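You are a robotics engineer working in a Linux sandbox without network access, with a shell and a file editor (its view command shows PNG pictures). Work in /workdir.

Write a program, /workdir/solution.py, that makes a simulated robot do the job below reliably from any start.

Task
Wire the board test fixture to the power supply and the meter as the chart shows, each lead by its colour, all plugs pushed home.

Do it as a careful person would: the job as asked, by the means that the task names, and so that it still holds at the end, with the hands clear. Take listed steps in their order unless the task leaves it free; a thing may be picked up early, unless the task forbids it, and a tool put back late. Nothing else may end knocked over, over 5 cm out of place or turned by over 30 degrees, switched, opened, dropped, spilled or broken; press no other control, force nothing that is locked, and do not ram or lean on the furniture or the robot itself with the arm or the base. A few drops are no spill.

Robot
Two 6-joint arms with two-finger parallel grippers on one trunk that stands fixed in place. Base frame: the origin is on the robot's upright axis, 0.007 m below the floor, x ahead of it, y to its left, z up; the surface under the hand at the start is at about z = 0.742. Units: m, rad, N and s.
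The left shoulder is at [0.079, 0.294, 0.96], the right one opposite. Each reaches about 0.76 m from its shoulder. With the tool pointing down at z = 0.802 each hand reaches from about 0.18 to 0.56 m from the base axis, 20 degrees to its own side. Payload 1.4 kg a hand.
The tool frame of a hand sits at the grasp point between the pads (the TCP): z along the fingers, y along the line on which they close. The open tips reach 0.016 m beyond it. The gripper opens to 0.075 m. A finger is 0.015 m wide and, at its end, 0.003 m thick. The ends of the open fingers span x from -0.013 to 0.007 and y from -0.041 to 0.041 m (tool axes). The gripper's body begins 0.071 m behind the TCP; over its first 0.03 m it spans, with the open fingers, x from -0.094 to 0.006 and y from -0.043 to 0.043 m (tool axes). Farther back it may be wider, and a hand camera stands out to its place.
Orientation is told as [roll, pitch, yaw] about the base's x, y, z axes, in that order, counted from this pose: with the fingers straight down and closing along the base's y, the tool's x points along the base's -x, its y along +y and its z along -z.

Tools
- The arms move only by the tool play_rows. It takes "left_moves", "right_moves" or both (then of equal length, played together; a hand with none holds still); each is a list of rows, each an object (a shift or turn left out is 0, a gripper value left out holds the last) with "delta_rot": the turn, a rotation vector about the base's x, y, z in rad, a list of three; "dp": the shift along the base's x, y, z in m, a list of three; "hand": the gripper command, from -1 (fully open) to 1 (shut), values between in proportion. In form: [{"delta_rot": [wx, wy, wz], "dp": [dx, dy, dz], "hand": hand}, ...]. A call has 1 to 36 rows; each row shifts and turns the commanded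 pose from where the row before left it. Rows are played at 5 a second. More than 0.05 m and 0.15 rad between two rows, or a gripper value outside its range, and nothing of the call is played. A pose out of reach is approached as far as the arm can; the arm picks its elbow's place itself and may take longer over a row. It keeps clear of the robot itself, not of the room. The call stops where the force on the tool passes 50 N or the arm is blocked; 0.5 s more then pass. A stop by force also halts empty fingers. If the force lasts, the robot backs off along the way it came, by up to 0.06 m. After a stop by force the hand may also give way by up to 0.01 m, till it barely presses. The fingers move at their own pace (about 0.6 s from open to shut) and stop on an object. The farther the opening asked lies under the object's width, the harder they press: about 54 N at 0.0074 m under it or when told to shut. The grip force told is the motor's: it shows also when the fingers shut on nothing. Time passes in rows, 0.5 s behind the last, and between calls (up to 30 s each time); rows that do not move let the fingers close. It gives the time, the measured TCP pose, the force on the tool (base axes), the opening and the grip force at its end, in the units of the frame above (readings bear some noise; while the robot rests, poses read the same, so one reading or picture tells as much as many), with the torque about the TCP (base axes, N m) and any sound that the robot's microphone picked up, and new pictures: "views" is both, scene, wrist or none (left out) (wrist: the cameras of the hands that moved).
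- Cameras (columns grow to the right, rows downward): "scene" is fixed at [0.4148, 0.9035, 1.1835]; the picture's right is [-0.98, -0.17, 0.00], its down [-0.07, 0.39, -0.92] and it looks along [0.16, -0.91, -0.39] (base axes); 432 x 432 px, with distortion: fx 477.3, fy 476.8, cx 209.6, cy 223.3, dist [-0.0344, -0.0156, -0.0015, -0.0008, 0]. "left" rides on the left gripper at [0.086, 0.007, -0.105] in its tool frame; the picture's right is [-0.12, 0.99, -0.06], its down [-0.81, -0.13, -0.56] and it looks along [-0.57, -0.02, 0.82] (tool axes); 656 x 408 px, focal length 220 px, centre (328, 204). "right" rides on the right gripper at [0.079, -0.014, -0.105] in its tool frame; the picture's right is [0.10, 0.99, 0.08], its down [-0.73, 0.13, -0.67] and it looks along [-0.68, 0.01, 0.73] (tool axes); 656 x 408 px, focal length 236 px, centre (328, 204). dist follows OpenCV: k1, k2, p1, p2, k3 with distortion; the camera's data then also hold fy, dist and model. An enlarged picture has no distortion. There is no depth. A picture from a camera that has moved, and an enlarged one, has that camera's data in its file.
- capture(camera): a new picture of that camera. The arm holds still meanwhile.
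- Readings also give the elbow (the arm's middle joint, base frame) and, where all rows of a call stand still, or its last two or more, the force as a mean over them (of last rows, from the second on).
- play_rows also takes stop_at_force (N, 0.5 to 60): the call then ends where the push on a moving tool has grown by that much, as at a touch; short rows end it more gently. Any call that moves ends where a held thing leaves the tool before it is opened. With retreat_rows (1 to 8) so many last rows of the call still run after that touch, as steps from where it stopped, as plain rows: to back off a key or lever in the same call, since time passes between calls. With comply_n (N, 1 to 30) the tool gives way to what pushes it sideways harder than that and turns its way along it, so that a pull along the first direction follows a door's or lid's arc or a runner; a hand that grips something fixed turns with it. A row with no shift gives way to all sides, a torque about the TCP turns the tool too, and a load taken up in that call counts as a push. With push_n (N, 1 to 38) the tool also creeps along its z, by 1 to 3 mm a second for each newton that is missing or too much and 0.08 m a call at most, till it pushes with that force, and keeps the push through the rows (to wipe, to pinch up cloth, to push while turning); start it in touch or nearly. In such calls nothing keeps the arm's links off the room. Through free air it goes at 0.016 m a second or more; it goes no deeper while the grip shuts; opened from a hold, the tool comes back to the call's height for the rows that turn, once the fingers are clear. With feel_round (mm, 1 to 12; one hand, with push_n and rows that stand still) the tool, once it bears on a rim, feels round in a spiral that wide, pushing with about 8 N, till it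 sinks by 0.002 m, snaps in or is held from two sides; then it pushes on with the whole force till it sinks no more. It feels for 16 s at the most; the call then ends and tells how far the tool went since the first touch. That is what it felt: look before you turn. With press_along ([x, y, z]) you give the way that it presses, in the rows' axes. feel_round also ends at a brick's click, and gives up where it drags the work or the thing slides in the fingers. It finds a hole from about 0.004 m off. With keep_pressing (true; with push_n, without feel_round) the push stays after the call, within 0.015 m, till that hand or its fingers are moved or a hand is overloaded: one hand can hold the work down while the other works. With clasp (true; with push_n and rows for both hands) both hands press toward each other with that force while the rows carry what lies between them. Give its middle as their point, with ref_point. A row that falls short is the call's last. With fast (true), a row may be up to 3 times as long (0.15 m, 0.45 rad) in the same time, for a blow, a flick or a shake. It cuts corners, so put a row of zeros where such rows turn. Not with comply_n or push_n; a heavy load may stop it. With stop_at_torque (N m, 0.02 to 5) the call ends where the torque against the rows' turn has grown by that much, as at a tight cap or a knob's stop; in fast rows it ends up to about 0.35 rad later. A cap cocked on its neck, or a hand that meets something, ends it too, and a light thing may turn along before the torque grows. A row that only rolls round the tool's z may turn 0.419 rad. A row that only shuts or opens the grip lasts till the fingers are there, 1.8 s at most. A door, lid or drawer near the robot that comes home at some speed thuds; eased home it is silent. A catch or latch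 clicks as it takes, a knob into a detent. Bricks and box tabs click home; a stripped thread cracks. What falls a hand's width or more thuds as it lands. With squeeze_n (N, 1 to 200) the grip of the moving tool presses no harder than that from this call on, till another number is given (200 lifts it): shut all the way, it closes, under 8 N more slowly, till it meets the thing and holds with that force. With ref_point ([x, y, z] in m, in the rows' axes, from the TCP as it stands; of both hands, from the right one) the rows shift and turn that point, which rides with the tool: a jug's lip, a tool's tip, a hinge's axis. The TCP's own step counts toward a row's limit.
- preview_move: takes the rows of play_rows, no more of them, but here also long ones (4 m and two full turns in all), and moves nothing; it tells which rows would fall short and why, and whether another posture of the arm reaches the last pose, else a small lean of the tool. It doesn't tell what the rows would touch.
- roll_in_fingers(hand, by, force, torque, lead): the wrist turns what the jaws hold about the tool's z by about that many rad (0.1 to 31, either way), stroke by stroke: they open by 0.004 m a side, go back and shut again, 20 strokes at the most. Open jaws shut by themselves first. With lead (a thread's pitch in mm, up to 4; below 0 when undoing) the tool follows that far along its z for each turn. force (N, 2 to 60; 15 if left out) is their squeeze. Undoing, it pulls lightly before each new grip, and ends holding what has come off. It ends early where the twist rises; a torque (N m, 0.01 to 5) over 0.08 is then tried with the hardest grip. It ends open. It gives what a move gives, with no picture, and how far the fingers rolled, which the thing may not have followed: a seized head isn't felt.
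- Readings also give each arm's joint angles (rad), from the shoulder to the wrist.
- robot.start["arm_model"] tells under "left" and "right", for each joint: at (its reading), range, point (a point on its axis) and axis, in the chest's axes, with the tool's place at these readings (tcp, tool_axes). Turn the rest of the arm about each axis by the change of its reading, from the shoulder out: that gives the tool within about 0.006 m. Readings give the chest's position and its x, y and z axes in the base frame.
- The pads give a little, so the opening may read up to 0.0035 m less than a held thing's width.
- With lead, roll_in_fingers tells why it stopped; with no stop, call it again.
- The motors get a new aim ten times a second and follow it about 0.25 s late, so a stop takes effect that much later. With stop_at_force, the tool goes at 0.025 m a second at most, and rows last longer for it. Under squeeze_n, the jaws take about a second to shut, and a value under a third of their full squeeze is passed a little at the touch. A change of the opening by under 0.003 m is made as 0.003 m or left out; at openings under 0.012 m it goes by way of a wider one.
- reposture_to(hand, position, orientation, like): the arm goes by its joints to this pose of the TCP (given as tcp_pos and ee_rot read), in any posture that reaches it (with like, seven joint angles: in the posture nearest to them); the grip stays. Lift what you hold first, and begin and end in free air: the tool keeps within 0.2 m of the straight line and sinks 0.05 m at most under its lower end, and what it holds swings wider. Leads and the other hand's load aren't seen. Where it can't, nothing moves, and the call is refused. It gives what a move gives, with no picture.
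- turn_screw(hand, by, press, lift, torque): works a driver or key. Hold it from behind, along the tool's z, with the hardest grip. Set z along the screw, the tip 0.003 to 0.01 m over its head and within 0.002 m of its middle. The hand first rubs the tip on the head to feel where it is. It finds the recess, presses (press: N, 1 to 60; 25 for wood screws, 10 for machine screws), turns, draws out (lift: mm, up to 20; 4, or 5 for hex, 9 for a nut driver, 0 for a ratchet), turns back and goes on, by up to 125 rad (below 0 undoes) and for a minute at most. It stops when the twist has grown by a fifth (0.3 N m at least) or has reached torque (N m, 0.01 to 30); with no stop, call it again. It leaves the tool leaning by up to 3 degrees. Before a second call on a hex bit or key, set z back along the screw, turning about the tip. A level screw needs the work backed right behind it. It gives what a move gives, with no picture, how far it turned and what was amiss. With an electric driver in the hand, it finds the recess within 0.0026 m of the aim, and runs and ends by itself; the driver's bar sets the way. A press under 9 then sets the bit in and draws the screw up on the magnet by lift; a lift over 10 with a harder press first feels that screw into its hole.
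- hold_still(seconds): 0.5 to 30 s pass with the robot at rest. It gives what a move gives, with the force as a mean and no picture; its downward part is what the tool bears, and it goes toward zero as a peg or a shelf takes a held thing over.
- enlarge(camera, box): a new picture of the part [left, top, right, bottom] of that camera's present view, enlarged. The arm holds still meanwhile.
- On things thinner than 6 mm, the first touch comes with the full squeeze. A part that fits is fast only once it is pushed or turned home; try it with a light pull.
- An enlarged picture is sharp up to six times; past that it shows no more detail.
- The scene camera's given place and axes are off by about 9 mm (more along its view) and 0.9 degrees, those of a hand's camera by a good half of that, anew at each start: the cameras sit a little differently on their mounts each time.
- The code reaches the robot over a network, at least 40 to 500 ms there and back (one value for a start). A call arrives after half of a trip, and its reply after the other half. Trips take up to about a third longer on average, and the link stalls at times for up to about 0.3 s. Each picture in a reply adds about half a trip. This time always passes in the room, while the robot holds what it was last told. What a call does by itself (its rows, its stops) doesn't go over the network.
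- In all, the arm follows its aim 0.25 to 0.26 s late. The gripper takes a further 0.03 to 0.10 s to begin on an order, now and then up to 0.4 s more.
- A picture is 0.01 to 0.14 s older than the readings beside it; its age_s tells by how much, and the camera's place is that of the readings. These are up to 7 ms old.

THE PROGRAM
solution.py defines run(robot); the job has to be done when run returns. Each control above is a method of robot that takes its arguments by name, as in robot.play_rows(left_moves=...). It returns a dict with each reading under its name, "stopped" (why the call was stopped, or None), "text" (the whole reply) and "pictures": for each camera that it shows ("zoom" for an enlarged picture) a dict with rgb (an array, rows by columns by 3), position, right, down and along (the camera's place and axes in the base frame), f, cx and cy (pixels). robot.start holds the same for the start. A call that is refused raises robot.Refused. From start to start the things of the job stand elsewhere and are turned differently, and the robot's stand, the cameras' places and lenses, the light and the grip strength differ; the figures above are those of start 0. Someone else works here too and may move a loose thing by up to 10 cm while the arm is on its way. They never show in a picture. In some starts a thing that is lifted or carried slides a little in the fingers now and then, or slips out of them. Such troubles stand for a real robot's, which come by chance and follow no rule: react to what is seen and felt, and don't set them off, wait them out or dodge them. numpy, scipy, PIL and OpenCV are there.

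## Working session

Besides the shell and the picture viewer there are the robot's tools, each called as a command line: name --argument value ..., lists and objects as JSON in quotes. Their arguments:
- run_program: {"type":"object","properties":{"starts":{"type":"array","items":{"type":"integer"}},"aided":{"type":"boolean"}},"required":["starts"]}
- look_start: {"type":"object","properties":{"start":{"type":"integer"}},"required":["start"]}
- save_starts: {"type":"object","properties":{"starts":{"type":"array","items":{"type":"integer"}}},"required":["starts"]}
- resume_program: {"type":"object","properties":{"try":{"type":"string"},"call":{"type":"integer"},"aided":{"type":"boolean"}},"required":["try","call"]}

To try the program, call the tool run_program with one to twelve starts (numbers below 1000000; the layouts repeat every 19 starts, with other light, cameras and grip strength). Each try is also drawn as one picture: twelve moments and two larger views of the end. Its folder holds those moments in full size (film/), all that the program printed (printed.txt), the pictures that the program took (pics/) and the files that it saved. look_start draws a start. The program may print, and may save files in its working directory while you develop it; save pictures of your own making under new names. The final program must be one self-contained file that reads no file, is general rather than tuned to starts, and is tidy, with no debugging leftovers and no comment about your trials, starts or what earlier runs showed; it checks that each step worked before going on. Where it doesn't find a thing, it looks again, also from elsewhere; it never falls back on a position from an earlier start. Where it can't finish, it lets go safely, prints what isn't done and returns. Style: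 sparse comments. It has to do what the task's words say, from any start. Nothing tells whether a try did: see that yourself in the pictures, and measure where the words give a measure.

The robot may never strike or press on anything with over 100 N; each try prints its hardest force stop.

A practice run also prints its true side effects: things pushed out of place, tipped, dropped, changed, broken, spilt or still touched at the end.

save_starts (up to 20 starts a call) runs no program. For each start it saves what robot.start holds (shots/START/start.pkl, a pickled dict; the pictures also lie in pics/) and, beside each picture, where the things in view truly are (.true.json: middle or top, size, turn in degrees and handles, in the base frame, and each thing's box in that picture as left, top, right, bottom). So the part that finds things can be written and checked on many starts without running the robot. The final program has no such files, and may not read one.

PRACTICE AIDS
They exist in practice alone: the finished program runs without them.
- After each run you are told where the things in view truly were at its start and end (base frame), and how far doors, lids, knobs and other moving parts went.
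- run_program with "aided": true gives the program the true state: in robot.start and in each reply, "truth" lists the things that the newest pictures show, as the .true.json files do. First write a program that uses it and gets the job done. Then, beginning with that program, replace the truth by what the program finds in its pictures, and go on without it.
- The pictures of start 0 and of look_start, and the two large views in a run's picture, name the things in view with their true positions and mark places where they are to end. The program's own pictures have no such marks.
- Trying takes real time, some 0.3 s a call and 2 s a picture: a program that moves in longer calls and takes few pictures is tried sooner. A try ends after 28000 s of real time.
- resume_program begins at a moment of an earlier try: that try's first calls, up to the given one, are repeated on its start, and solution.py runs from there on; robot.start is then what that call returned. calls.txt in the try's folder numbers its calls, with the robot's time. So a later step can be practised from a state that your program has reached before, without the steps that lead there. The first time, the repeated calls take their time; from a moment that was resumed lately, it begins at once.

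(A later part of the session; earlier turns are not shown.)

```bash
cd /workdir && cat src/45_plug.py src/50_bench.py src/60_rig.py
```

```text
# ---------------------------------------------------------------- plugs

# Thickness, width and length of the body and of the metal, in mm at scale 1.
PLUGS = {"banana": (10.4, 10.4, 26.5, 3.6, 3.6, 13.3), "USB": (8.75, 15.45, 26.8, 4.3, 11.4, 8.45),
         "CHARGE": (7.8, 12.6, 26.8, 2.6, 8.0, 6.1)}
LEAD = 0.42
MIDDLE = -13 * MM * UP
# The passes of a fit: how far it looks in mm, and the scatter and the blur in mm of each round of tries.
SEARCH = ((9, ((1.3, 0.8), (1.0, 0.6), (0.6, 0.5), (0.3, 0.3))), (6, ((1.0, 0.4), (0.4, 0.4), (0.15, 0.2))), (2, ()), (2, ()))
ROUND = unit(np.array([d for d in itertools.product(range(-2, 3), repeat=3) if np.abs(d).max() == 2]))


def rounded(low, high, radius):
    corners = np.array(list(itertools.product(*zip(np.add(low, radius), np.subtract(high, radius)))))
    return (corners[:, None] + radius * ROUND).reshape(-1, 3)


def ring(radius, z):
    return rz(np.arange(24) * 15 * DEG)[..., 0] * radius + z * UP


class Plug:
    """One end of a lead. Its frame lies in the body's front face: z toward the tip, y along the width."""

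    def __init__(self, colour, socket, scale):
        self.colour, self.socket = colour, socket
        self.kind = socket[1] if socket[1] in PLUGS else "banana"
        t, w, long, metal_t, metal_w, metal = np.array(PLUGS[self.kind]) * MM * scale
        self.size, self.metal = np.array([t, w, long]), metal
        if self.kind == "banana":
            tip = np.vstack([ring(metal_w / 2, 0), ring(metal_w / 2, metal - 2 * MM), ring(metal_w / 5, metal)])
        else:
            tip = rounded((-metal_t / 2, -metal_w / 2, -MM), (metal_t / 2, metal_w / 2, metal), 0.8 * MM)
        self.parts = [rounded((-t / 2, -w / 2, -long), (t / 2, w / 2, 0), 1.8 * MM),
                      np.vstack([ring(3.25 * MM, -long), ring(2.35 * MM, -long * 1.32)]), tip]
        self.balls = np.array([(0, 0, z, w / 2) for z in np.linspace(-long - 5 * MM, metal - 4 * MM, 5)])
        self.T = self.mate = None
        self.home = False

    def __str__(self):
        return f"{self.colour} lead to {self.socket[0]} {self.socket[1]}"

    def slack(self, T):
        """How much farther than these poses the lead lets the plug go."""
        return (0.8 * LEAD - length(T[..., :3, 3] - self.mate.T[:3, 3])) if self.mate.home else np.ones(T.shape[:-2])

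    def outline(self, view, T):
        """Visible points of the outline in the plug's frame, their outward normals in the picture, and their parts."""
        points, normals, hulls = [], [], []
        for part in self.parts:
            uv = view.project(apply(T, part))
            order = cv2.convexHull(np.float32(uv), returnPoints=False)[:, 0]
            order = np.r_[order, order[0]]
            sides = np.diff(uv[order], axis=0)
            way = np.r_[0, np.cumsum(length(sides) + 1e-9)]
            marks = np.arange(0, way[-1], 0.6 * MM * view.f / length(T[:3, 3] - view.eye))[:300]
            outward = unit(sides[:, ::-1] * [1, -1])
            points.append(np.array([np.interp(marks, way, x) for x in part[order].T]).T)
            normals.append(outward[np.searchsorted(way, marks, "right") - 1])
            hulls.append((outward, (outward * uv[order[:-1]]).sum(axis=1)))
        parts = np.repeat(range(3), [len(p) for p in points])
        points, normals = np.vstack(points), np.vstack(normals)
        world = apply(T, points)
        keep = view.shows(world, 3) & ~screened(view.eye, world, view.balls) & (points[:, 2] > self.parts[1][-1, 2] + 0.1 * MM)
        for i, (outward, offset) in enumerate(hulls):
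            keep &= (parts == i) | ((view.project(world) @ outward.T - offset).max(axis=1) > 1.5)
        return points[keep], normals[keep], parts[keep]

    def edges(self, view, T, offsets):
        """For each point of the outline: how well the picture shows an edge at each offset, and how the point moves."""
        points, normals, parts = self.outline(view, T)
        if (parts < 2).sum() < 8:
            return np.zeros((0, len(offsets))), np.zeros((0, 8)), parts[:0]
        gain = view.f / ((T[:3, 3] - view.eye) @ view.T[:3, 2])
        uv = view.project(apply(T, points))
        span = max(1.2, 0.22 * MM * gain)
        inner, outer = (view.sample(uv[:, None] + normals[:, None] * (offsets * gain + d)[:, None]) for d in (-span, span))
        own = np.median(view.sample((uv - normals * 2.5 * MM * gain)[None, parts < 2])[0], axis=0)

        def unlike(a, b, shade):
            d = a - b
            mean = d.mean(axis=-1)
            return np.hypot(length(d - mean[..., None]), shade * mean)

        step = unlike(inner, outer, 0.7)
        near, far = unlike(inner, own, 0.25), unlike(outer, own, 0.25)
        plastic = (np.maximum(far - near, 0) + 0.25 * step) / (1 + (near / 0.5) ** 2)
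        strength = np.where(parts[:, None] < 2, plastic, 0.8 * step)
        crest = cv2.dilate(strength, np.ones((1, 2 * int(2 * span / gain / (offsets[1] - offsets[0])) + 1)))
        score = (strength / (crest + 1e-6)) ** 3 * crest ** 2 / (crest ** 2 + 0.07 ** 2)
        moves = [((view.project(apply(T @ nudged(pose(), d), points)) - uv) * normals).sum(axis=1) for d in np.eye(6) * 1e-5]
        return score, np.c_[np.transpose(moves) / (1e-5 * gain), normals], parts

    def fit(self, views, prior, spread, plays=None):
        """The pose that best explains the views, and the share of each part's outline that they show there.

        spread is how far the prior may be off, in the plug's axes; plays is how far each view may be off.
        """
        plays = np.repeat(plays or [0.05 * MM] * len(views), 2)
        spread = np.r_[spread, plays]
        random, z = np.random.default_rng(0), np.zeros(len(spread))
        pitch = 0.1 * MM
        for reach, rounds in SEARCH:
            reach = reach * MM + abs(z[6:] * plays).max() * 1.5
            offsets = np.arange(-reach, reach, pitch)
            T = prior @ nudged(pose(), (z * spread)[:6])
            scores, moves, parts = zip(*(self.edges(view, T, offsets) for view in views))
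            J = np.c_[np.vstack(moves)[:, :6], block_diag(*(m[:, 6:] for m in moves))] * spread
            score, parts = np.vstack(scores), np.concatenate(parts)
            if not len(parts):
                return prior, np.zeros(3)
            zero, rows = J[:, :6] @ z[:6], np.arange(len(J))

            def columns(z):
                return np.clip(np.int32((z @ J.T - zero + reach) / pitch + 0.5), 0, len(offsets) - 1)

            for scatter, width in rounds:
                wide = cv2.GaussianBlur(score, (0, 1), width * MM / pitch) * width / 0.25
                free = random.random((3000, len(z))) < np.linspace(0, 1, 3000)[:, None]
                tries = z + free * random.normal(0, scatter, free.shape)
                z = tries[np.argmax(wide[rows, columns(tries)].sum(axis=1) - 0.7 * (tries ** 2).sum(axis=1))]
            for width in (0.35 * MM, 0.25 * MM, 0.25 * MM):
                now = J @ z - zero
                best = np.argmax(score * (abs(offsets - now[:, None]) < 2 * width), axis=1)
                weight = score[rows, best] / (1 + ((offsets[best] - now) / (0.6 * width)) ** 2) / (0.3 * MM) ** 2
                z = np.linalg.solve(J.T * weight @ J + np.eye(len(z)), J.T * weight @ (offsets[best] + zero))
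        shown = cv2.dilate(score, np.ones((1, 5)))[rows, columns(z)]
        return prior @ nudged(pose(), (z * spread)[:6]), np.bincount(parts, shown, 3) / (np.bincount(parts, minlength=3) + 2)
# ---------------------------------------------------------------- the bench

class Bench:
    """The table's height, the instruments on it, and the sightings that also calibrate the arms."""

    def __init__(self, arms, space):
        self.arms, self.space = arms, space
        self.chart = Chart()
        self.table = None
        self.z, self.scale = 0.735, 1.015
        self.panels = {name: Panel(name) for name in CASES}
        self.sightings, self.plugs = [], []

    def frame(self, name):
        return self.panels[name].frame(self)

    def placed(self):
        return [panel for panel in self.panels.values() if panel.place is not None]

    def row(self):
        """A frame in the middle of the row of instruments: x along it to the right, y to the back."""
        places = np.array([panel.place[:2] for panel in self.placed()])
        along = np.linalg.svd(places - places.mean(axis=0))[2][0]
        along *= np.sign(sum(np.cos(heading(along) - panel.place[2]) for panel in self.placed()))
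        return pose(rz(heading(along)), np.r_[places.mean(axis=0), self.z])

    def furnish(self):
        """Enter what is known of the bench among the obstacles."""
        for panel in self.placed():
            width, depth, height = panel.size * self.scale
            T = pose(rz(panel.place[2]), np.r_[panel.place[:2], self.z])
            self.space.put(panel.name, T, (-width / 2, -depth / 2, -0.01), (width / 2, depth / 2, height))
            (x0, x1, y0, y1) = np.array(FITTINGS[panel.name]) * MM * self.scale
            self.space.put((panel.name, "fitting"), T, (x0, y0, height - 0.01), (x1, y1, height + 6 * MM))
        for plug in self.plugs:
            self.space.blocks.pop(plug.socket, None)
            if plug.home:
                plug.T = pose(plug.T[:3, :3], self.seat(plug)[:3, 3])
                self.space.put(plug.socket, plug.T, -plug.size * [0.5, 0.5, 1.4], plug.size * [0.5, 0.5, 0])
        if self.chart.place is not None:
            width, height = np.array([0.22, 0.305]) * self.chart.place[3]
            T = self.chart.frame(np.r_[self.chart.place[:3], 1], self.z)
            self.space.put("chart", T, (-width, -0.02, -0.02), (width, height, 0.006))
            self.space.put("easel", T, (-width, -0.02, -0.17), (width, 0.6 * height, 0))

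    def find_table(self, margin):
        """Find where the table's colour ends, and keep the arms from what stands round it."""
        row, dot = self.row(), 4 * MM
        x, y = np.meshgrid(np.arange(-0.8, 0.8, dot), np.arange(-0.45, 0.25, dot))
        points = apply(row, np.dstack([x, y, 0 * x]))
        total, count = np.zeros(x.shape), np.zeros(x.shape)
        for view, _ in self.sightings:
            plane, size = row @ pose(np.eye(3) * dot, (x[0, 0], y[0, 0], 0)), x.shape[::-1]
            rgb, valid = view.flatten(np.log(blur(np.float32(view.rgb), 0.8) + 8), plane, size)
            valid &= (view.flatten(view.unhidden(), plane, size)[0] > 0) & ~self.space.hides(view.eye, points)
            valid &= (unit(view.eye - points)[..., 2] > 0.4)
            sample = valid & (abs(x) < 0.42) & (abs(y) < 0.12)
            if sample.sum() > 500:
                d = rgb - np.median(rgb[sample], axis=0)
                shade = d.mean(axis=2)
                total += valid * np.exp(-(length(d - shade[..., None]) / 0.13) ** 2 - (shade / 1.0) ** 2)
                count += valid
        likeness = total / np.maximum(count, 1)

        def edge(along, where, low, high):
            bins = np.int32(np.clip((along[where & (count > 0)] - low) / dot + 5, 0, (high - low) / dot + 10))
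            n = np.convolve(np.bincount(bins, minlength=11)[1:-1], np.ones(4), "valid")
            level = np.convolve(np.bincount(bins, likeness[where & (count > 0)], 11)[1:-1], np.ones(4), "valid") / (n + 1)
            step = (level[:-4] - level[4:]) * np.minimum(np.minimum(n[:-4], n[4:]) / 150, 1)
            return step.max(), low + np.argmax(step) * dot

        def outline(yaw):
            u, v = x * np.cos(yaw) + y * np.sin(yaw), y * np.cos(yaw) - x * np.sin(yaw)
            sides = [edge(side * u, v > -0.15, 0.38, 0.62) for side in (-1, 1)]
            return np.array(sides + [edge(-v, abs(u) < 0.45, 0.07, 0.4)])

        yaw = max(np.arange(-20, 20, 0.5) * DEG, key=lambda yaw: (outline(yaw)[:, 0] ** 2).sum())
        steps, edges = outline(yaw).T
        self.likeness, self.steps = likeness, steps
        left, right, front = np.where(steps > 0.25, edges, (0.48, 0.48, 0.2))
        T = row @ pose(rz(yaw))
        self.table = inverse(T), np.array([-left, -front]), np.array([right, 0.35])
        self.space.put("side wall", T, (right - margin, -2, -1), (2, 2, 2))
        self.space.put("back wall", T, (-2, 0.35, -1), (2, 2, 2))
        self.space.put("cabinet", T, (-2, -2, -1), (margin - left - 0.01, 2, 0.112 + margin))

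    def inside(self, points):
        """How far points are inside the table's edges."""
        T, low, high = self.table
        p = apply(T, points)[..., :2]
        return np.minimum(p - low, high - p).min(axis=-1)

    def ground(self, points):
        """The height of the table or the instrument under points."""
        z = np.full(np.shape(points)[:-1], self.z)
        for panel in self.placed():
            frame = panel.frame(self)
            z[(abs(apply(np.linalg.inv(frame), points)[..., :2]) < panel.size[:2] / 2).all(axis=-1)] = frame[2, 3]
        return z

    def search(self, view, panel):
        """Where a view shows a panel, whichever way it is turned; None if it does not."""
        dot = 1.5 * MM
        z = self.z + panel.size[2] * self.scale
        reach = 2.0 * (view.T[2, 3] - z)
        plane = pose(np.eye(3) * dot, np.r_[view.T[:2, 3] - reach, z])
        flat, valid = view.flatten(np.log(view.grey + 20), plane, (int(2 * reach / dot),) * 2)
        x, y, w, h = cv2.boundingRect(np.uint8(valid))
        if min(w, h) < 150:
            return None
        flat = (blur(flat, 1.0) - blur(flat, 5))[y:y + h, x:x + w]
        flat = flat / np.sqrt(blur(flat ** 2, 8) + 0.01) * valid[y:y + h, x:x + w]
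        guesses = []
        for yaw in np.arange(-200, 20, 5) * DEG:
            H = rz(yaw) * self.scale / dot
            H[:, 2] = 70, 70, 1
            model = panel.draw(H, (141, 141))
            scores = cv2.filter2D(flat, -1, blur(model, 1.0) - blur(model, 5), borderType=cv2.BORDER_CONSTANT)
            for _ in range(2):
                _, score, _, at = cv2.minMaxLoc(scores)
                guesses.append((score, np.r_[apply(plane, [at[0] + x, at[1] + y, 0])[:2], yaw]))
                cv2.circle(scores, at, 15, 0, -1)
        guesses = [place for _, place in sorted(guesses, key=lambda guess: -guess[0])[:4]]
        counts = [len(track(view, panel, panel.frame(self, place), 0.012)[0]) for place in guesses]
        return guesses[np.argmax(counts)] if max(counts) >= max(7, 0.45 * len(panel.patches)) else None

    def follow(self, view, panel):
        """Take note if the view shows that a panel has moved. False if it does not show the panel."""
        place = panel.place
        points, pixels = track(view, panel, panel.frame(self), 0.02)
        if len(points) < 5:
            place = self.search(view, panel)
            if place is None:
                return False
            points, pixels = track(view, panel, panel.frame(self, place), 0.012)
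        place = least_squares(lambda x: (view.project(apply(panel.frame(self, x), points)) - pixels).ravel(), place).x
        if length((place - panel.place) * [1, 1, 0.1]) > 5 * MM:
< truncated 29 characters >ce
            self.furnish()
        return True

    def seat(self, plug):
        """The plug's pose when it is home."""
        panel = self.panels[plug.socket[0]]
        return pose(rz(panel.place[2]) @ DOWN, apply(panel.frame(self), panel.sockets[plug.socket[1]]))

    def sight(self, view, slack):
        """The print of every placed panel that the view shows, as name: (points, pixels)."""
        seen = {panel.name: track(view, panel, panel.frame(self), slack) for panel in self.placed()}
        return {name: match for name, match in seen.items() if len(match[0]) >= 5}

    def points_of(self, seen, frames):
        return np.vstack([apply(frames[name], points) for name, (points, _) in seen.items()])

    def whitener(self, view, points):
        """Weights for a view's pixel errors that allow for the play in the arm's joints."""
        at = view.project(points)
        play = [nudged(view.T, d) for d in np.diag(np.repeat([0.4 * MM, 0.0015], 3))]
        play += [view.T @ inverse(view.arm.true_camera(view.q)) @ view.arm.true_camera(view.q + d)
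                 for d in np.diag([0.003, 0, 0, 0.002, 0.002, 0.003])]
        J = np.array([(view.project(points, T) - at).ravel() for T in play])
        return np.linalg.inv(np.linalg.cholesky(J.T @ J + np.eye(at.size) * 0.15 ** 2 * view.f / 240))

    def adjust(self):
        """Fit the arms' errors, the table's height, the scale and the instruments' places to all sightings."""
        panels = self.placed()
        sightings = [(view, seen) for view, seen in self.sightings if seen]
        frames = {panel.name: panel.frame(self) for panel in panels}
        weights = [self.whitener(view, self.points_of(seen, frames)) for view, seen in sightings]
        pixels = [np.vstack([uv for _, uv in seen.values()]) for _, seen in sightings]
        postures = np.array([view.q for view, _ in sightings])
        places = np.ravel([panel.place for panel in panels])
        mean = np.r_[ERROR_MEAN, ERROR_MEAN, 0.735, 1.015, places]
        spread = np.r_[ERROR_SPREAD, ERROR_SPREAD, 0.015, 0.03, [0.05, 0.05, 0.2] * len(panels)]

        def misfits(z):
            x = mean + z * spread
            self.z, self.scale = x[44:46]
            for i, arm in enumerate(self.arms):
                arm.errors = x[22 * i:22 * i + 22]
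            for i, panel in enumerate(panels):
                panel.place = x[46 + 3 * i:49 + 3 * i]
                frames[panel.name] = panel.frame(self)
            cameras = {arm: arm.true_camera(postures) for arm in self.arms}
            return [weights[i] @ (view.project(self.points_of(seen, frames), cameras[view.arm][i]) - pixels[i]).ravel()
                    for i, (view, seen) in enumerate(sightings)]

        def errors(z):
            return np.concatenate([e / (1 + np.mean(e ** 2) / 3) ** 0.3 for e in misfits(z)] + [z])

        now = np.r_[self.arms[0].errors, self.arms[1].errors, self.z, self.scale, places]
        left = misfits(least_squares(errors, (now - mean) / spread, max_nfev=12, ftol=1e-4).x)
        for view, _ in self.sightings:
            view.T = view.arm.true_camera(view.q)
        return np.array([np.sqrt(np.mean(e ** 2)) for e in left])
# ---------------------------------------------------------------- the robot

ROOM = 18 * MM
IDLE = 16 * MM
STIFFNESS = np.array([80, 80, 80, 10, 10, 10])
# The joints stick within about this much of their aim.
STICTION = np.array([5.5, 14, -11, 8, -5.5, 8]) * 1e-3


class Trouble(Exception):
    """A step did not work."""


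class Rig:
    """Moves and pictures, with the commanded poses kept track of."""

    def __init__(self, robot):
        self.robot = robot
        self.arms = [Arm(side, robot.start) for side in ("left", "right")]
        self.space = Space()
        self.bench = Bench(self.arms, self.space)
        self.reply = robot.start
        self.random = np.random.default_rng(0)

    def other(self, arm):
        return self.arms[arm is self.arms[0]]

    def note(self, reply):
        self.reply = reply
        for arm in self.arms:
            arm.update(reply)

    def play(self, arm, path, grip=None, **options):
        """Run an arm through a list of postures."""
        self.heard = ""
        for first in range(0, len(path), 36):
            rows, aim = [], arm.aim
            for T in arm.chain(np.array(path[first:first + 36]))[1]:
                step = gap(aim, T).round(7)
                rows.append({"dp": step[:3].tolist(), "delta_rot": step[3:].tolist()})
                aim = T
            if grip is not None:
                rows[0]["hand"] = float(np.clip(1 - 2 * grip / 0.075, -1, 1))
            self.note(self.robot.play_rows(**{arm.side + "_moves": rows}, **options))
            self.heard += " ".join(line for line in self.reply["text"].split("\n") if line.startswith("heard"))
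            arm.aim = aim
            if self.reply["stopped"] or "short" in self.reply["text"]:
                arm.aim = arm.read
                raise Trouble(f"the {arm.side} arm stopped: {self.reply['stopped'] or 'it fell short'}")

    def steps(self, arm, postures, pace=1.0):
        """Rows through the postures from the commanded one, eased in and out."""
        knots = np.array([arm.joints(arm.aim)] + list(postures))
        if not np.isfinite(knots).all():
            raise Trouble(f"out of the {arm.side} arm's reach")
        fine = np.vstack([np.linspace(a, b, 12, endpoint=False) for a, b in zip(knots, knots[1:])] + [knots[-1:]])
        T = arm.chain(fine)[1]
        shift = length(np.diff(T[:, :3, 3], axis=0))
        twist = np.linalg.norm(np.diff(T[:, :3, :3], axis=0), axis=(1, 2)) / np.sqrt(2)
        swing = abs(np.diff(fine, axis=0)).max(axis=1)
        way = np.r_[0, np.cumsum(np.max([shift / 0.042, twist / 0.135, swing / 0.2], axis=0) / pace + 1e-9)]
        count = int(np.ceil(way[-1])) + (way[-1] > 0.5)
        speeds = np.ones(count)
        speeds[[0, -1]] = 0.5
        marks = np.cumsum(speeds) / speeds.sum() * way[-1]
        return list(np.array([np.interp(marks, way, joint) for joint in fine.T]).T)

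    def grip(self, arm, opening):
        self.play(arm, [arm.joints(arm.aim)] * 3, opening)

    def room(self, arm, q, opening=None, load=None, others=None):
        """How far postures keep an arm and its load from the surroundings, from itself and from other balls."""
        balls = arm.balls(q, opening)
        room = apart(balls[..., :1, :], balls[..., -11:-2, :]) + ROOM / 2
        if load is not None:
            balls = np.concatenate([balls, carried(arm.true_tool(q), load)], axis=-2)
        room = np.minimum(room, self.space.clearance(balls))
        return room if others is None else np.minimum(room, apart(balls, others))

    def fits(self, arm, q, opening):
        """Whether a posture leaves the fingertips just free and the rest of the arm some room."""
        balls = arm.balls(q, opening, fine=True)
        balls[:, 3] += np.clip(0.15 * (length(balls[:, :3] - arm.true_tool(q)[:3, 3]) - 0.03), -1.5 * MM, 7 * MM)
        return self.space.clearance(balls) > 0 and apart(balls[:1], balls[-11:-2]) > -12 * MM

    def route(self, arm, goal):
        """Postures that lead clear of everything to the goal, or None."""
        start = arm.joints(arm.aim)
        load = None if arm.plug is None else carried(arm.hold, arm.plug.balls)
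        others = self.other(arm).balls()
        if self.other(arm).plug:
            others = np.vstack([others, carried(self.other(arm).tool @ self.other(arm).hold, self.other(arm).plug.balls)])
        ends = np.array([start, goal])
        tight = self.room(arm, ends, None, load, others)

        def clear(q):
            need = np.minimum((tight + 0.08 * length(q[:, None] - ends)).min(axis=1), ROOM) - 2 * MM
            good = (arm.ease(q) > min(0.04, arm.ease(ends).min() - 0.001)) & (self.room(arm, q, None, load, others) > need)
            if arm.plug:
                slack = arm.plug.slack(arm.true_tool(np.vstack([ends, q])) @ arm.hold)
                good &= slack[2:] > min(0, slack[:2].min()) - 0.01
            return good

        def free(a, b):
            return clear(np.linspace(a, b, int(4 + 22 * abs(a - b).max()))).all()

        def cost(*knots):
            tcp = arm.chain(np.vstack([np.linspace(a, b, 6) for a, b in zip(knots, knots[1:])]))[1][:, :3, 3]
            return length(np.diff(tcp, axis=0)).sum() + 0.1 * length(np.diff(knots, axis=0)).sum()

        if free(start, goal):
            return [goal]
        outward, inward = [start], [goal]
        for spread in (0.12, 0.2, 0.3, 0.45, 0.6, 0.3, 0.45, 0.6):
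            shares = np.clip(self.random.uniform(-0.2, 1.2, (50, 1)), 0, 1)
            vias = start + shares * (goal - start) + self.random.normal(0, spread, (50, 6))
            for via in sorted(vias[clear(vias)], key=lambda via: cost(start, via, goal)):
                first, second = free(start, via), free(via, goal)
                if first and second:
                    return [via, goal]
                outward += [via] * int(first)
                inward += [via] * int(second)
            pairs = itertools.product(outward[-20:], inward[-20:])
            for a, b in sorted(pairs, key=lambda pair: cost(start, *pair, goal))[:200:5]:
                if free(a, b):
                    return [a, b, goal]
        return None

    def travel(self, arm, goal, grip=None):
        way = self.route(arm, goal) if np.isfinite(goal).all() else None
        if not way:
            raise Trouble(f"no clear way for the {arm.side} arm")
        self.play(arm, self.steps(arm, way, 0.7 if arm.plug else 1.0), grip)

    def line(self, arm, T, pace):
        """Rows that take the tool straight to a pose."""
        start = arm.true_tool(arm.joints(arm.aim))
        path = arm.solve(np.array([nudged(start, gap(start, T) * share) for share in (0.25, 0.5, 0.75, 1)]))
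        if arm.ease(path).min() < 0.02:
            raise Trouble(f"out of the {arm.side} arm's reach")
        return self.steps(arm, path, pace)

    def glide(self, arm, T, shake=1.3, pace=0.15, grip=None):
        """Go straight to a pose, trembling so that the joints' friction does not hold the arm off its way."""
        rows = self.line(arm, T, pace)
        sizes = np.r_[np.ones(len(rows)), np.linspace(shake, 0.8, int(3.5 * shake)), 0]
        rows += rows[-1:] * (len(sizes) - len(rows))
        self.play(arm, rows + np.outer(sizes * (-1) ** np.arange(len(rows)), STICTION), grip)
        if shake >= 2:
            arm.aim = nudged(arm.aim, 0.7 * gap(arm.aim, arm.read))

    def withdraw(self, arm, distance=0.05):
        """Draw a hand up and back, as far as there is room."""
        tool = arm.tool
        ways = np.array([UP, unit(UP - tool[:3, 2]), -tool[:3, 2]])
        poses = shifted(tool, np.vstack([ways * distance * share for share in (1, 0.6, 0.3)]))
        q = arm.solve(poses)
        others = self.other(arm).balls()
        need = min(self.room(arm, arm.q, others=others), 8 * MM)
        good = (arm.ease(q) > 0.03) & (self.room(arm, np.nan_to_num(q), others=others) > need)
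        if good.any():
            self.glide(arm, poses[np.argmax(good)], 0, 0.25)

    def make_way(self, arm, balls, margin=0.04):
        """Take an arm out of the way of these balls, unless it is already."""
        if apart(arm.balls(), balls) > margin:
            return
        swing, reach, rise, tilt = np.array(list(itertools.product(
            np.arange(-1.0, 1.01, 0.25), (0.19, 0.24), (-0.01, 0.05, 0.12), (0.0, 0.6)))).T
        q = arm.joints(pose(attitude(swing, tilt), arm.shoulder + rz(swing)[..., 0] * (reach + 0.12 * tilt)[:, None]
                            + np.outer(rise + 0.1 * tilt, UP)))
        q = q[arm.ease(q) > 0.1]
        q = q[self.room(arm, q, others=self.other(arm).balls()) > ROOM]
        if len(q):
            gain = np.minimum(apart(arm.balls(q), balls), margin + 0.04) - 0.01 * length(q - arm.q)
            self.travel(arm, q[np.argmax(gain)])

    def face(self, arm, points, distance, liking, share=1.0):
        """Go where the camera sees that share of the points; liking rates directions to the eye and postures."""
        points = np.reshape(points, (-1, 3))
        target, count, draw = points.mean(axis=0), 12000, self.random.uniform
        R = attitude(heading(target - arm.shoulder) + draw(-2.3, 2.3, count), draw(-0.6, 1.4, count), draw(-0.9, 0.9, count))
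        pixels = np.c_[draw((0.3, 0.2), (0.7, 0.45), (count, 2)) * arm.lens.size, np.ones(count)]
        mount, opening = arm.true_mount(), arm.opening if arm.plug else IDLE
        offsets = apply(mount, unit(pixels @ np.linalg.inv(arm.lens.K).T) * draw(*distance, (count, 1)))
        q = arm.joints(pose(R, target - (R @ offsets[..., None])[..., 0]))
        q = q[arm.ease(q) > 0.1]
        cameras = arm.true_tool(q) @ mount
        x = apply(inverse(cameras), points) @ arm.lens.K.T
        uv = x[..., :2] / np.maximum(x[..., 2:], 1e-4)
        framed = ((uv > 6) & (uv < arm.lens.size - 6)).all(axis=2)
        columns, rows = np.moveaxis(np.int32(uv * framed[..., None]), -1, 0)
        arm.lens.T, arm.lens.balls = mount, arm.hand(opening, fine=True)
        framed = (framed * arm.lens.unhidden()[rows, columns]).mean(axis=1) >= share
        q, eyes = q[framed], cameras[framed, :3, 3]
        order = np.argsort(0.03 * length(q - arm.q) - liking(unit(eyes - target), q))[:600]
        others, tries = self.other(arm).balls(), 4
        for batch in np.array_split(order, len(order) // 40 + 1):
            for i in batch[self.room(arm, q[batch], others=others) > ROOM + 5 * MM] if len(batch) else ():
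                balls = np.vstack([arm.links(q[i]), self.other(arm).balls(fine=True)])
                if (screened(eyes[i], points, balls) | self.space.hides(eyes[i], points)).mean() <= 1 - share:
                    way = self.route(arm, q[i])
                    if way:
                        self.play(arm, self.steps(arm, way), None if arm.plug else IDLE)
                        return True
                    tries -= 1
                    if not tries:
                        return False
        return False

    def look(self, arm, at=None, zoom=1.0):
        """A picture from an arm's camera, enlarged about a point if one is given."""
        if at is None:
            picture = self.robot.capture(camera=arm.side)["pictures"][arm.side]
        else:
            half = arm.lens.size / np.clip(zoom, 1.1, 6) / 2
            middle = np.clip(arm.lens.project(at, arm.true_camera(arm.q)), half, arm.lens.size - half)
            box = [int(round(edge)) for edge in np.r_[middle - half, middle + half]]
            picture = self.robot.enlarge(camera=arm.side, box=box)["pictures"]["zoom"]
        view = View(picture)
        view.arm = arm
        view.q = arm.joints(view.read @ inverse(arm.mount))
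        view.T = arm.true_camera(view.q)
        view.balls = np.vstack([arm.balls(view.q, fine=True), self.other(arm).balls(fine=True)])
        return view
```

```bash
cd /workdir && cat src/70_survey.py src/75_find.py src/80_plan.py
```

```text
# ---------------------------------------------------------------- getting to know the bench

def look_round(rig):
    """Find the three instruments."""
    bench = rig.bench

    def take_in(view):
        for panel in bench.panels.values():
            if panel.place is None:
                panel.place = bench.search(view, panel)
        bench.sightings.append((view, bench.sight(view, 0.045)))
        if bench.sightings[-1][1]:
            bench.adjust()

    for y, yaw, tilt in ((0.3, 12, 10), (0.12, -12, 8)):
        for arm in rig.arms:
            goal = arm.joints(pose(attitude(-arm.sign * yaw * DEG, tilt * DEG), (0.3, -arm.sign * y, 0.98)))
            rig.travel(arm, goal, IDLE)
            take_in(rig.look(arm))
    order = list(bench.panels.values())
    for attempt in range(12):
        missing = [panel for panel in order if panel.place is None]
        if not missing:
            return
        spot = rig.random.uniform((0.25, -0.35), (0.55, 0.35))
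        if attempt % 3 < 2 and bench.placed():
            known = bench.placed()[attempt % len(bench.placed())]
            spot = known.place[:2] + rz(known.place[2])[:2, 0] * 0.18 * (order.index(missing[0]) - order.index(known))
        spot, above = np.r_[spot, bench.z + 0.07], unit(UP + rig.random.normal(0, 0.1 * min(attempt, 4), 3))
        for arm in sorted(rig.arms, key=lambda arm: length(arm.shoulder - spot)):
            if rig.face(arm, spot, (0.24, 0.36), lambda directions, q: directions @ above):
                take_in(rig.look(arm))
                break
    raise Trouble("could not find all three instruments")


def read_chart(rig):
    bench, chart = rig.bench, rig.bench.chart
    row = bench.row()

    def unread():
        """The chart's frame, and points at the sockets whose lines are still to be read."""
        guess = np.r_[apply(row, [0, 0.2, 0])[:2], heading(row[:3, 0]), 1]
        frame = chart.frame(guess if chart.place is None else chart.place, bench.z)
        ends = [(x * k, y, 25) for socket, (x, y) in TERMINALS.items() if socket not in chart.lines for k in (0.8, 2.6)]
        return frame, apply(frame, np.reshape(ends, (-1, 3)) * MM)

    def worth(view):
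        points = unread()[1]
        sharp = length(points - view.eye) / view.f < 3.2 * MM
        return (view.shows(points) & sharp & ~screened(view.eye, points, view.balls)).sum()

    views = [view for view, _ in bench.sightings]
    for attempt in range(16):
        frame, points = unread()
        view = max(views, key=worth, default=None)
        if view and worth(view) >= (8 if chart.place is None else 2):
            views.remove(view)
        else:
            points = points[:8] if attempt % 4 > 1 else points
            arm = sorted(rig.arms, key=lambda arm: length(arm.shoulder - points.mean(axis=0)))[attempt % 2]
            facing = unit(frame[:3, 2] + rig.random.normal(0, 0.03 * attempt, 3))
            if not rig.face(arm, points, (0.3, 0.75), lambda directions, q: directions @ facing):
                continue
            middle = apply(frame, [0, 0.13, 0])
            view = rig.look(arm, middle, length(middle - arm.tool[:3, 3]) / 0.3)
        if chart.locate(view, bench.z, row[:2, 3], heading(row[:3, 0])):
            chart.read(view, bench.z)
            bench.furnish()
        if len(chart.lines) == len(TERMINALS):
            return chart.wiring()
    raise Trouble("could not read the chart")


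def calibrate(rig, arm, count):
    """Look at the instruments from postures that differ as much as they can."""
    bench = rig.bench
    panels = sorted(bench.placed(), key=lambda panel: length(panel.place[:2] - arm.shoulder[:2]))
    rig.make_way(rig.other(arm), np.array([np.r_[panel.place[:2], 0.92, 0.1] for panel in panels[:2]]), 0.1)
    for i in range(count):
        taken = np.array([view.q for view, seen in bench.sightings if view.arm is arm and seen] + [arm.q])

        def liking(directions, q):
            return length((q[:, None] - taken) * [1.5, 1, 1, 1, 1.5, 0.7]).min(axis=1) - 10 * (directions[:, 2] < 0.6)

        panel = panels[i % 2]
        corners = apply(panel.frame(bench), panel.size * [[0.4, 0.4, 0], [-0.4, 0.4, 0], [0.4, -0.4, 0], [-0.4, -0.4, 0]])
        if rig.face(arm, corners + 8 * MM * UP, (0.19, 0.3), liking):
            view = rig.look(arm)
            bench.sightings.append((view, bench.sight(view, 0.025)))
        if i in (2, count - 1):
            bench.adjust()
            bench.furnish()


def survey(rig):
    """Map the bench and calibrate the arms. Returns the wiring that the chart shows."""
    bench, space = rig.bench, rig.space
    for side in (-1, 0, 1):
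        space.put(("unseen", side), pose(rz(side * np.pi / 2)), (0.55 - 0.07 * abs(side), -1, 0), (1, 1, 2))
    look_round(rig)
    wiring = read_chart(rig)
    for side in (-1, 0, 1):
        del space.blocks["unseen", side]
    bench.find_table(0.03)
    space.floor = bench.z + 0.07
    for arm in rig.arms:
        calibrate(rig, arm, 8)
    bench.find_table(0.003)
    space.floor = bench.z
    return wiring
# ---------------------------------------------------------------- finding plugs

def spreads(shift, twist):
    """A pose's uncertainty from mm and degrees."""
    return np.r_[np.ones(3) * shift * MM, np.ones(3) * twist * DEG]


def close_up(rig, arm, T):
    middle = apply(T, [0, 0, -0.01])
    return rig.look(arm, middle, length(middle - arm.true_camera(arm.q)[:3, 3]) / 0.045)


def colour_maps(bench, view, centre, reach, dot):
    """The table round a point from above: its points, where it lies open to the view, and each lead's colour on it."""
    steps = np.arange(-reach, reach, dot)
    points = np.dstack(np.meshgrid(centre[0] + steps, centre[1] + steps, bench.z + 4 * MM))
    plane, size = pose(np.eye(3) * dot, points[0, 0]), (len(steps),) * 2
    rgb, valid = view.flatten(blur(view.rgb, 0.6), plane, size)
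    valid &= (view.flatten(view.unhidden(), plane, size)[0] > 0) & (bench.inside(points) > -0.025)
    hidden = cv2.resize(np.float32(bench.space.hides(view.eye, points[1::3, 1::3])), size) > 0.3
    bare = valid & ~hidden & (bench.inside(points) > 0)
    usual = np.median(rgb[bare] if bare.sum() > 100 else rgb.reshape(-1, 3), axis=0)
    table = cv2.medianBlur(np.uint8(np.where(bare[..., None], rgb, usual)), 2 * int(0.03 / dot) + 1)
    r, g, b = np.moveaxis(np.log((np.float32(rgb) + 8) / (np.float32(table) + 8)), -1, 0)

    def ramp(x, low, high):
        return np.clip((x - low) / (high - low), 0, 1) * valid

    return points, bare, {
        "red": ramp(r - g, 0.2, 0.5),
        "yellow": ramp(g - b, 0.15, 0.45) * ramp(g - r, -0.35, -0.2),
        "white": ramp(b - r, 0.08, 0.25) * ramp(b, 0.15, 0.5) * (rgb[..., 2] < 1.4 * rgb[..., 0]),
        "black": ramp(b - r, 0.08, 0.28) * ramp(-r, 0.25, 0.6),
    }


def likely_plugs(bench, view, centre, colour):
    """Scores and poses of what looks like a plug of that colour in the view."""
    points, bare, maps = colour_maps(bench, view, centre, 0.3, 1.5 * MM)
    x, y = np.meshgrid(*[np.arange(-21, 22) * 1.5] * 2)
    angles, scores = np.arange(0, 360, 10) * DEG, []
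    for angle in angles:
        u, v = x * np.cos(angle) + y * np.sin(angle), abs(y * np.cos(angle) - x * np.sin(angle))
        zones = ((1.0, (abs(u) < 13) & (v < 5)), (0.25, (abs(u + 20) < 6) & (v < 1.5)),
                 (-0.5, (abs(u) < 13) & (abs(v - 11) < 2)), (-0.4, (abs(u + 20) < 4) & (abs(v - 6.5) < 2)),
                 (-0.15, (abs(u - 18) < 3) & (v < 6)), (-0.3, (abs(u - 27) < 3) & (v < 6)))
        scores.append(cv2.filter2D(maps[colour], -1, sum(weight * zone / zone.sum() for weight, zone in zones)))
    best = np.max(scores, axis=0) * (unit(view.eye - points)[..., 2] > 0.4) - 0.25 * ~bare
    found = []
    while best.max() > 0.5 and len(found) < 8:
        column, row = cv2.minMaxLoc(best)[3]
        angle = angles[np.argmax([score[row, column] for score in scores])]
        ray = points[row, column] + np.outer(np.arange(0, 0.15, MM), unit(view.eye - points[row, column]))
        place = ray[np.flatnonzero(ray[:, 2] < bench.ground(ray) + 5 * MM)[-1]]
        found.append((best.max(), lying(place, angle)))
        cv2.circle(best, (column, row), 6, 0, -1)
    return found


def lying(middle, yaw):
    """The pose of a plug that lies flat."""
    return pose(rz(yaw) @ ry(np.pi / 2) @ rz(np.pi), middle) @ pose(p=-MIDDLE)


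def turned(T, R):
    """A plug's pose, turned about the middle of its body."""
    return T @ pose(R, MIDDLE) @ pose(p=-MIDDLE)


def credit(shown):
    return shown @ [0.65, 0.2, 0.15]


def best_fit(views, guesses, spread, plays=None):
    """The plug, pose and credit that come out best from guesses of plug, pose and handicap."""
    fits = []
    for plug, guess, handicap in guesses:
        T, shown = plug.fit(views, guess, spread, plays)
        fits.append((plug, T, credit(shown) - handicap, guess, shown))
    best = max(fits, key=lambda fit: fit[2])
    note("best", best[0], views, best[3], best[1], best[4])
    return best[:3]


def recognise(rig, arm, plug, guess):
    """Look closely and from two sides at what may be the plug. If it is, note its pose and return the views."""
    ends = [plug] if plug.kind == plug.mate.kind or plug.mate.home else [plug, plug.mate]
    rolls = (0, 45) if plug.kind == "banana" else (0, 45, 90, -45)
    spread = spreads(np.array([2, 3, 3]), np.array([8, 6, 12]))
    views = [close_up(rig, arm, guess)]
    end, T, score = best_fit(views, [(end, turned(guess, rx(flip) @ rz(roll * DEG)), 0.05 * bool(roll))
                                     for end in ends for flip in (0, np.pi) for roll in rolls], spread)
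    if 0.3 < score < 0.62:
        end, T, score = best_fit(views, [(end, turned(T, ry(pitch * DEG) @ rx(flip) @ rz(roll * DEG)), 0.03 * bool(pitch))
                                         for pitch in range(-60, 61, 30) for flip in (0, np.pi) for roll in rolls], 1.5 * spread)
    if score < 0.5:
        return None
    first = unit(views[0].eye - T[:3, 3])
    points = apply(T, np.outer([-0.035, -0.02, -0.005, 0.01], UP)) + 4 * MM * UP
    if rig.face(arm, points, (0.19, 0.28), lambda directions, q: 0.4 * directions[:, 2] - abs(directions @ first - 0.75), 0.75):
        views.append(close_up(rig, arm, T))
        guesses = [(end, turned(T, rz(roll * DEG)), 0.02 * bool(roll)) for end in ends for roll in rolls]
        guesses += [(end, shifted(T, first * rise), 0.03) for rise in (-0.01, 0.01, 0.02, 0.03)]
        end, T, score = best_fit(views, guesses, spread, [1.5 * MM] * 2)
    if score < 0.5 or any(other.home and length((other.T - T)[:3, 3]) < 8 * MM for other in rig.bench.plugs):
        return None
    end.T = T
    return views if end is plug else None


def glimpse(rig, plug):
    """Where the first pictures of the bench seem to show a plug of this one's lead."""
    bench, row = rig.bench, rig.bench.row()
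    found = [guess for view, _ in bench.sightings[:4] for x in (-0.27, 0.27)
             for guess in likely_plugs(bench, view, apply(row, [x, 0, 0]), plug.colour)]
    return max(found, key=lambda guess: guess[0], default=(0, row))[1]


def find(rig, plug):
    """Search the table for a plug, outward from where it was last. Notes its pose and returns close views of it."""
    bench = rig.bench
    cells = apply(bench.row(), [(x, y, 0) for x in np.arange(-0.6, 0.6, 0.03) for y in np.arange(-0.3, 0.27, 0.03)])
    cells[:, 2] = bench.ground(cells) + 0.01
    cells = cells[(bench.inside(cells) > 0) & (rig.space.distance(cells) > 3 * MM)]
    searched, start, refuted = np.zeros(len(cells)), plug.T[:3, 3], []
    for attempt in range(14):
        i = np.argmin(length(cells - start) + 0.35 * searched)
        centre, again = cells[i], searched[i] >= 1
        patch = cells[length(cells - centre) < 0.11]
        slant = unit(UP + rig.random.normal(0, 0.4, 3) * again)
        searched += 0.4 * (length(cells - centre) < 0.06)
        for arm in sorted(rig.arms, key=lambda arm: length(arm.shoulder - centre)):
            rig.make_way(rig.other(arm), np.array([np.r_[centre + 0.15 * UP, 0.12]]))
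            if rig.face(arm, patch, (0.27, 0.42), lambda directions, q: directions @ slant - 0.05 * abs(q[:, 5]), 0.85):
                break
        view = rig.look(arm, patch.mean(axis=0), length(centre - arm.true_camera(arm.q)[:3, 3]) / 0.22)
        searched += view.sees(cells) & ~rig.space.hides(view.eye, cells) & (length(cells - centre) < 0.28)
        for panel in bench.placed():
            if view.sees(apply(panel.frame(bench), np.pad(panel.patches.reshape(-1, 2), ((0, 0), (0, 1))))).mean() > 0.7:
                bench.follow(view, panel)
        guesses = [(score + credit(plug.fit([view], T, spreads(3, 6))[1]), T)
                   for score, T in likely_plugs(bench, view, centre, plug.colour)]
        for score, T in sorted(guesses, key=lambda guess: -guess[0])[:4]:
            if score > (1.0 if again else 1.35) and sum(length(apply(T, MIDDLE) - place) < 7 * MM for place in refuted) <= again:
                refuted.append(apply(T, MIDDLE))
                if length(arm.q - view.q) > 0.05:
                    rig.travel(arm, view.q)
                views = recognise(rig, arm, plug, T)
                if views:
                    return views
    raise Trouble("could not find the plug")
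# ---------------------------------------------------------------- choosing grips

PAD = np.array([(x, z) for z in range(-10, 17) for x in np.linspace(z - 21, 6, 20)]) * MM
# How far behind the front face a grip's cover ends: two hands fit on the body with a gap between them.
COVER = {"front": 9 * MM, "rear": 13.5 * MM}
OTHER_END = {"front": "rear", "rear": "front"}
ROLLS = np.arange(4) * 90 * DEG
STANDOFF = 60 * MM
GAPE = 18 * MM


def hold_for(end, angle, roll, cover, depth=None):
    """A plug's pose in the tool's frame, its axis turned by the angle from the fingers' toward the camera."""
    along, across = np.array([np.sin(angle), np.cos(angle)]), np.array([np.cos(angle), -np.sin(angle)])
    w = PAD @ across
    middle = 10 * MM * across[1] if depth is None else w.min() + depth if angle > 0 else w.max() - depth
    band = PAD[abs(w - middle) < 7 * MM] @ along
    x, z = along * ((band.max() if end == "rear" else band.min()) + cover) + across * middle
    return pose(ry(angle) @ rz(roll), (x, 0, z))


def cover_of(arm):
    x, y, z = apply(inverse(arm.hold), np.insert(PAD, 1, arm.hold[1, 3], axis=1)).T
    band = z[np.hypot(x, y) < np.hypot(x, y).min() + 7 * MM]
    return -(band.max() if arm.end == "rear" else band.min())


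def span(plug, hold):
    """The plug's size between the pads."""
    return plug.size[int(abs(hold[1, 1]) > 0.7)]


def backed(hold, end, distance):
    """Where the plug is in the tool's frame when the open hand has drawn back from it."""
    return shifted(hold, distance * unit(UP + hold[:3, 2] * (1 if end == "rear" else -1)))


def raised(tool, height):
    return shifted(tool, height * unit(2 * UP - tool[:3, 2]))


def squared(hold):
    """The hold once the pads have centred the plug and rolled it flat against them."""
    roll = np.round(np.arctan2(hold[1, 0], hold[1, 1]) / ROLLS[1]) * ROLLS[1]
    return pose(ry(np.arctan2(hold[0, 2], hold[2, 2])) @ rz(roll), hold[:3, 3] * [1, 0, 1])


def insertions(rig, arm, plug, hold, wanted=3):
    """The best poses of the plug in its socket that the arm can reach with this hold, with their costs."""
    home = rig.bench.seat(plug)
    seats = home @ pose(rz(np.arange(0, 360, 10 if plug.kind == "banana" else 180) * DEG))
    tools = seats @ inverse(hold)
    q = arm.solve(np.array([tools, shifted(tools, 0.05 * UP)]))
    ease = arm.ease(q).min(axis=0)
    from_behind = unit(apply(tools, arm.mount[:3, 3]) - home[:3, 3]) @ home[:3, 1]
    costs = 0.1 / np.clip(ease, 0.01, 0.5) + 0.5 * from_behind + 0.3 * abs(q[0, :, 4] - np.pi / 2)
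    order = [i for i in np.argsort(costs) if ease[i] > 0.1]
    clear = (i for i in order if rig.fits(arm, q[0, i], span(plug, hold) + 8 * MM) and rig.room(arm, q[1, i], 0.02) > 8 * MM)
    return [(costs[i], seats[i]) for i in itertools.islice(clear, wanted)]


def holds_for(rig, arm, plug, end, cover):
    """The holds by which the arm may take that end from the other hand, with their costs."""
    if end == "front":
        return [(cost, hold_for(end, angle * DEG, roll, cover)) for roll in ROLLS
                for cost, angle in ((0.15, 100), (0.05, 180), (0, -160), (0, -135), (0.05, -105))]
    holds = []
    for angle, roll in itertools.product(np.array([5, 15, 24, 33, 42]) * DEG, ROLLS[:2]):
        for cost, _ in insertions(rig, arm, plug, hold_for(end, angle, roll, cover), 1):
            holds += [(cost + abs(angle - 24 * DEG), hold_for(end, angle, roll + half, cover)) for half in (0, np.pi)]
    return holds


def hand_about(arm, hold, opening):
    """The hand's balls in the plug's frame, the wider the farther they are from it."""
    balls = carried(inverse(hold), arm.hand(opening, fine=True))
    balls[:, 3] += 0.07 * np.maximum(length(balls[:, :3] + 0.01 * UP) - 0.02, 0)
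    return balls


def meeting(rig, giver, plug, given, end, holds, near):
    """Where the other hand can take the end of a plug by one of the holds: both postures and the hold, or None."""
    taker, draw = rig.other(giver), rig.random.uniform

    def sweep(arm, hold, end):
        return [hand_about(arm, backed(hold, end, back * STANDOFF), span(plug, hold) + wider * GAPE)
                for back, wider in ((0, 0), (0, 1), (0.25, 1), (0.6, 1))]

    giving = sweep(giver, given, OTHER_END[end])
    holds = [(cost, hold) for cost, hold in holds for taking in [sweep(taker, hold, end)]
             if all(min(apart(giving[0], a), apart(taking[0], b)) > 1.5 * MM for a, b in zip(taking, giving))]
    count = 8000
    places = np.c_[near[:2] + rig.random.normal(0, 0.08, (count, 2)), rig.bench.z + draw(0.07, 0.22, count)]
    R = attitude(heading(places - giver.shoulder) + draw(-2.2, 2.2, count), draw(-1.2, 1.7, count), draw(-1.3, 1.3, count))
    poses = pose(R @ given[:3, :3], places)
    q = giver.joints(poses @ inverse(given))
    keep = (giver.ease(q) > 0.2) & (plug.slack(poses) > 0) & (rig.bench.inside(places) > 0.07)
    poses, q = poses[keep], q[keep]
    base = (8 * length(poses[:, :3, 3] - near) + 0.15 * length(q - giver.q) + 0.1 / np.minimum(giver.ease(q), 0.6)
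            + 0.4 * np.maximum(-poses[:, 2, 2], 0))
    options = []
    for cost, hold in holds:
        tools = poses @ inverse(hold)
        ease = taker.ease(taker.joints(tools))
        from_above = unit(apply(tools, taker.mount[:3, 3]) - poses[:, :3, 3])[:, 2]
        costs = base + 2 * cost + 0.1 / np.clip(ease, 0.01, 0.6) - 0.4 * from_above
        options += [(costs[i], poses[i], hold) for i in np.flatnonzero(ease > 0.2)]
    for _, T, hold in sorted(options, key=lambda option: option[0])[:600]:
        a = giver.solve(T @ inverse(np.array([given, backed(given, OTHER_END[end], STANDOFF)])))
        if giver.ease(a).min() < 0.12 or rig.room(giver, a, 0.03).min() < ROOM:
            continue
        b = taker.solve(T @ inverse(np.array([hold, backed(hold, end, STANDOFF)])))
        if (taker.ease(b).min() > 0.15 and rig.room(taker, b, 0.03, others=giver.links(a[0])).min() > ROOM
                and apart(taker.links(b), giver.balls(a[0])).min() > ROOM):
            return a[0], b[1], hold
    return None


def litter(bench, plug, views):
    """Points beside a lying plug at which the views show something else."""
    middle, taken, free = apply(plug.T, MIDDLE), False, False
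    for view in views:
        own = plug.fit([view], plug.T, spreads(2, 1))[0]
        view.T = shifted(view.T, middle - apply(own, MIDDLE))
        points, bare, maps = colour_maps(bench, view, middle, 0.036, 1.5 * MM)
        bare &= ~screened(view.eye, points, carried(plug.T, plug.balls * [1, 1, 1, 1.35]))
        taken |= bare & (sum(maps.values()) > 0.5)
        free |= bare & (sum(maps.values()) < 0.3)
    return points[taken & ~free]


def meeting_place(rig, plug):
    way = (rig.bench.seat(plug) - plug.T)[:3, 3]
    return np.r_[(plug.T[:3, 3] + 0.03 * unit(way))[:2], rig.bench.z + 0.1]


def choose_grip(rig, plug, views, whim):
    """The arm, end, hold and opening with which to pick a plug up; whim is how much chance has a say."""
    things, ground = litter(rig.bench, plug, views), rig.bench.ground(apply(plug.T, MIDDLE))
    pushing = {arm: holds_for(rig, arm, plug, "rear", COVER["rear"]) for arm in rig.arms}
    if not any(pushing.values()):
        raise Trouble("its socket is out of reach")
    options = []
    for end, roll, lean in itertools.product(COVER, ROLLS, np.arange(-24, 25, 12) * DEG):
        angles = np.arange(-175, 180, 10) * DEG
        depth = plug.size[int(abs(np.sin(roll)) > 0.5)] / 2
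        holds = np.array([hold_for(end, a, roll, COVER[end], depth if abs(np.sin(a)) > 0.7 else None) for a in angles])
        holds, width = holds @ pose(rz(lean)), span(plug, holds[0])
        tools = plug.T @ inverse(holds)
        for arm, (gape, narrow) in itertools.product(rig.arms, ((16 * MM, 0), (10 * MM, 0.2), (6 * MM, 0.5))):
            tips = apply(tools, [(x * MM, y * (width + gape + 5 * MM), 16 * MM) for x in (-5, 6) for y in (-0.5, 0.5)])
            lift = np.maximum(min(ground, apply(plug.T, plug.parts[0])[:, 2].min()) - tips[..., 2].min(axis=1) - MM, 0)
            x, y, z = np.moveaxis(apply(inverse(tools), things), -1, 0)
            crowd = ((x < 8 * MM) & (x > z - 23 * MM) & (abs(y) < (width + gape) / 2 + 4 * MM)).sum(axis=1)
            ease = arm.ease(arm.joints(tools))
            pusher = arm if end == "rear" else rig.other(arm)
            costs = (narrow + 0.3 * np.sqrt(crowd) + 1.5 * abs(lean) + 200 * lift + 0.06 / np.clip(ease, 0.01, 0.4)
                     + 1.5 * (1 + tools[:, 2, 2]) + 0.3 * (end == "rear") + whim * rig.random.normal(0, 1, len(ease))
                     + min((cost for cost, _ in pushing[pusher]), default=2.0))
            options += [(costs[i], arm, end, inverse(shifted(tools[i], lift[i] * UP)) @ plug.T, width + gape)
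                        for i in np.flatnonzero((ease > 0.06) & (tools[:, 2, 2] < -0.5) & (lift < 3 * MM))]
    tried = set()
    for _, arm, end, hold, opening in sorted(options, key=lambda option: option[0]):
        key = arm, end, squared(hold)[:3, :3].round(1).tobytes()
        q = arm.solve(np.array([raised(plug.T @ inverse(hold), height) for height in (4 * MM, 0.05)]))
        if key in tried or arm.ease(q).min() < 0.06 or not rig.fits(arm, q[0], opening) or rig.room(arm, q[1], opening) < 4 * MM:
            continue
        tried.add(key)
        holds = holds_for(rig, rig.other(arm), plug, OTHER_END[end], COVER[OTHER_END[end]])
        if len(tried) > 12 or not holds or meeting(rig, arm, plug, squared(hold), OTHER_END[end], holds, meeting_place(rig, plug)):
            return arm, end, hold, opening
        fallback = arm, end, hold, opening
    if not tried:
        raise Trouble("no hand can get at the plug")
    return fallback
```

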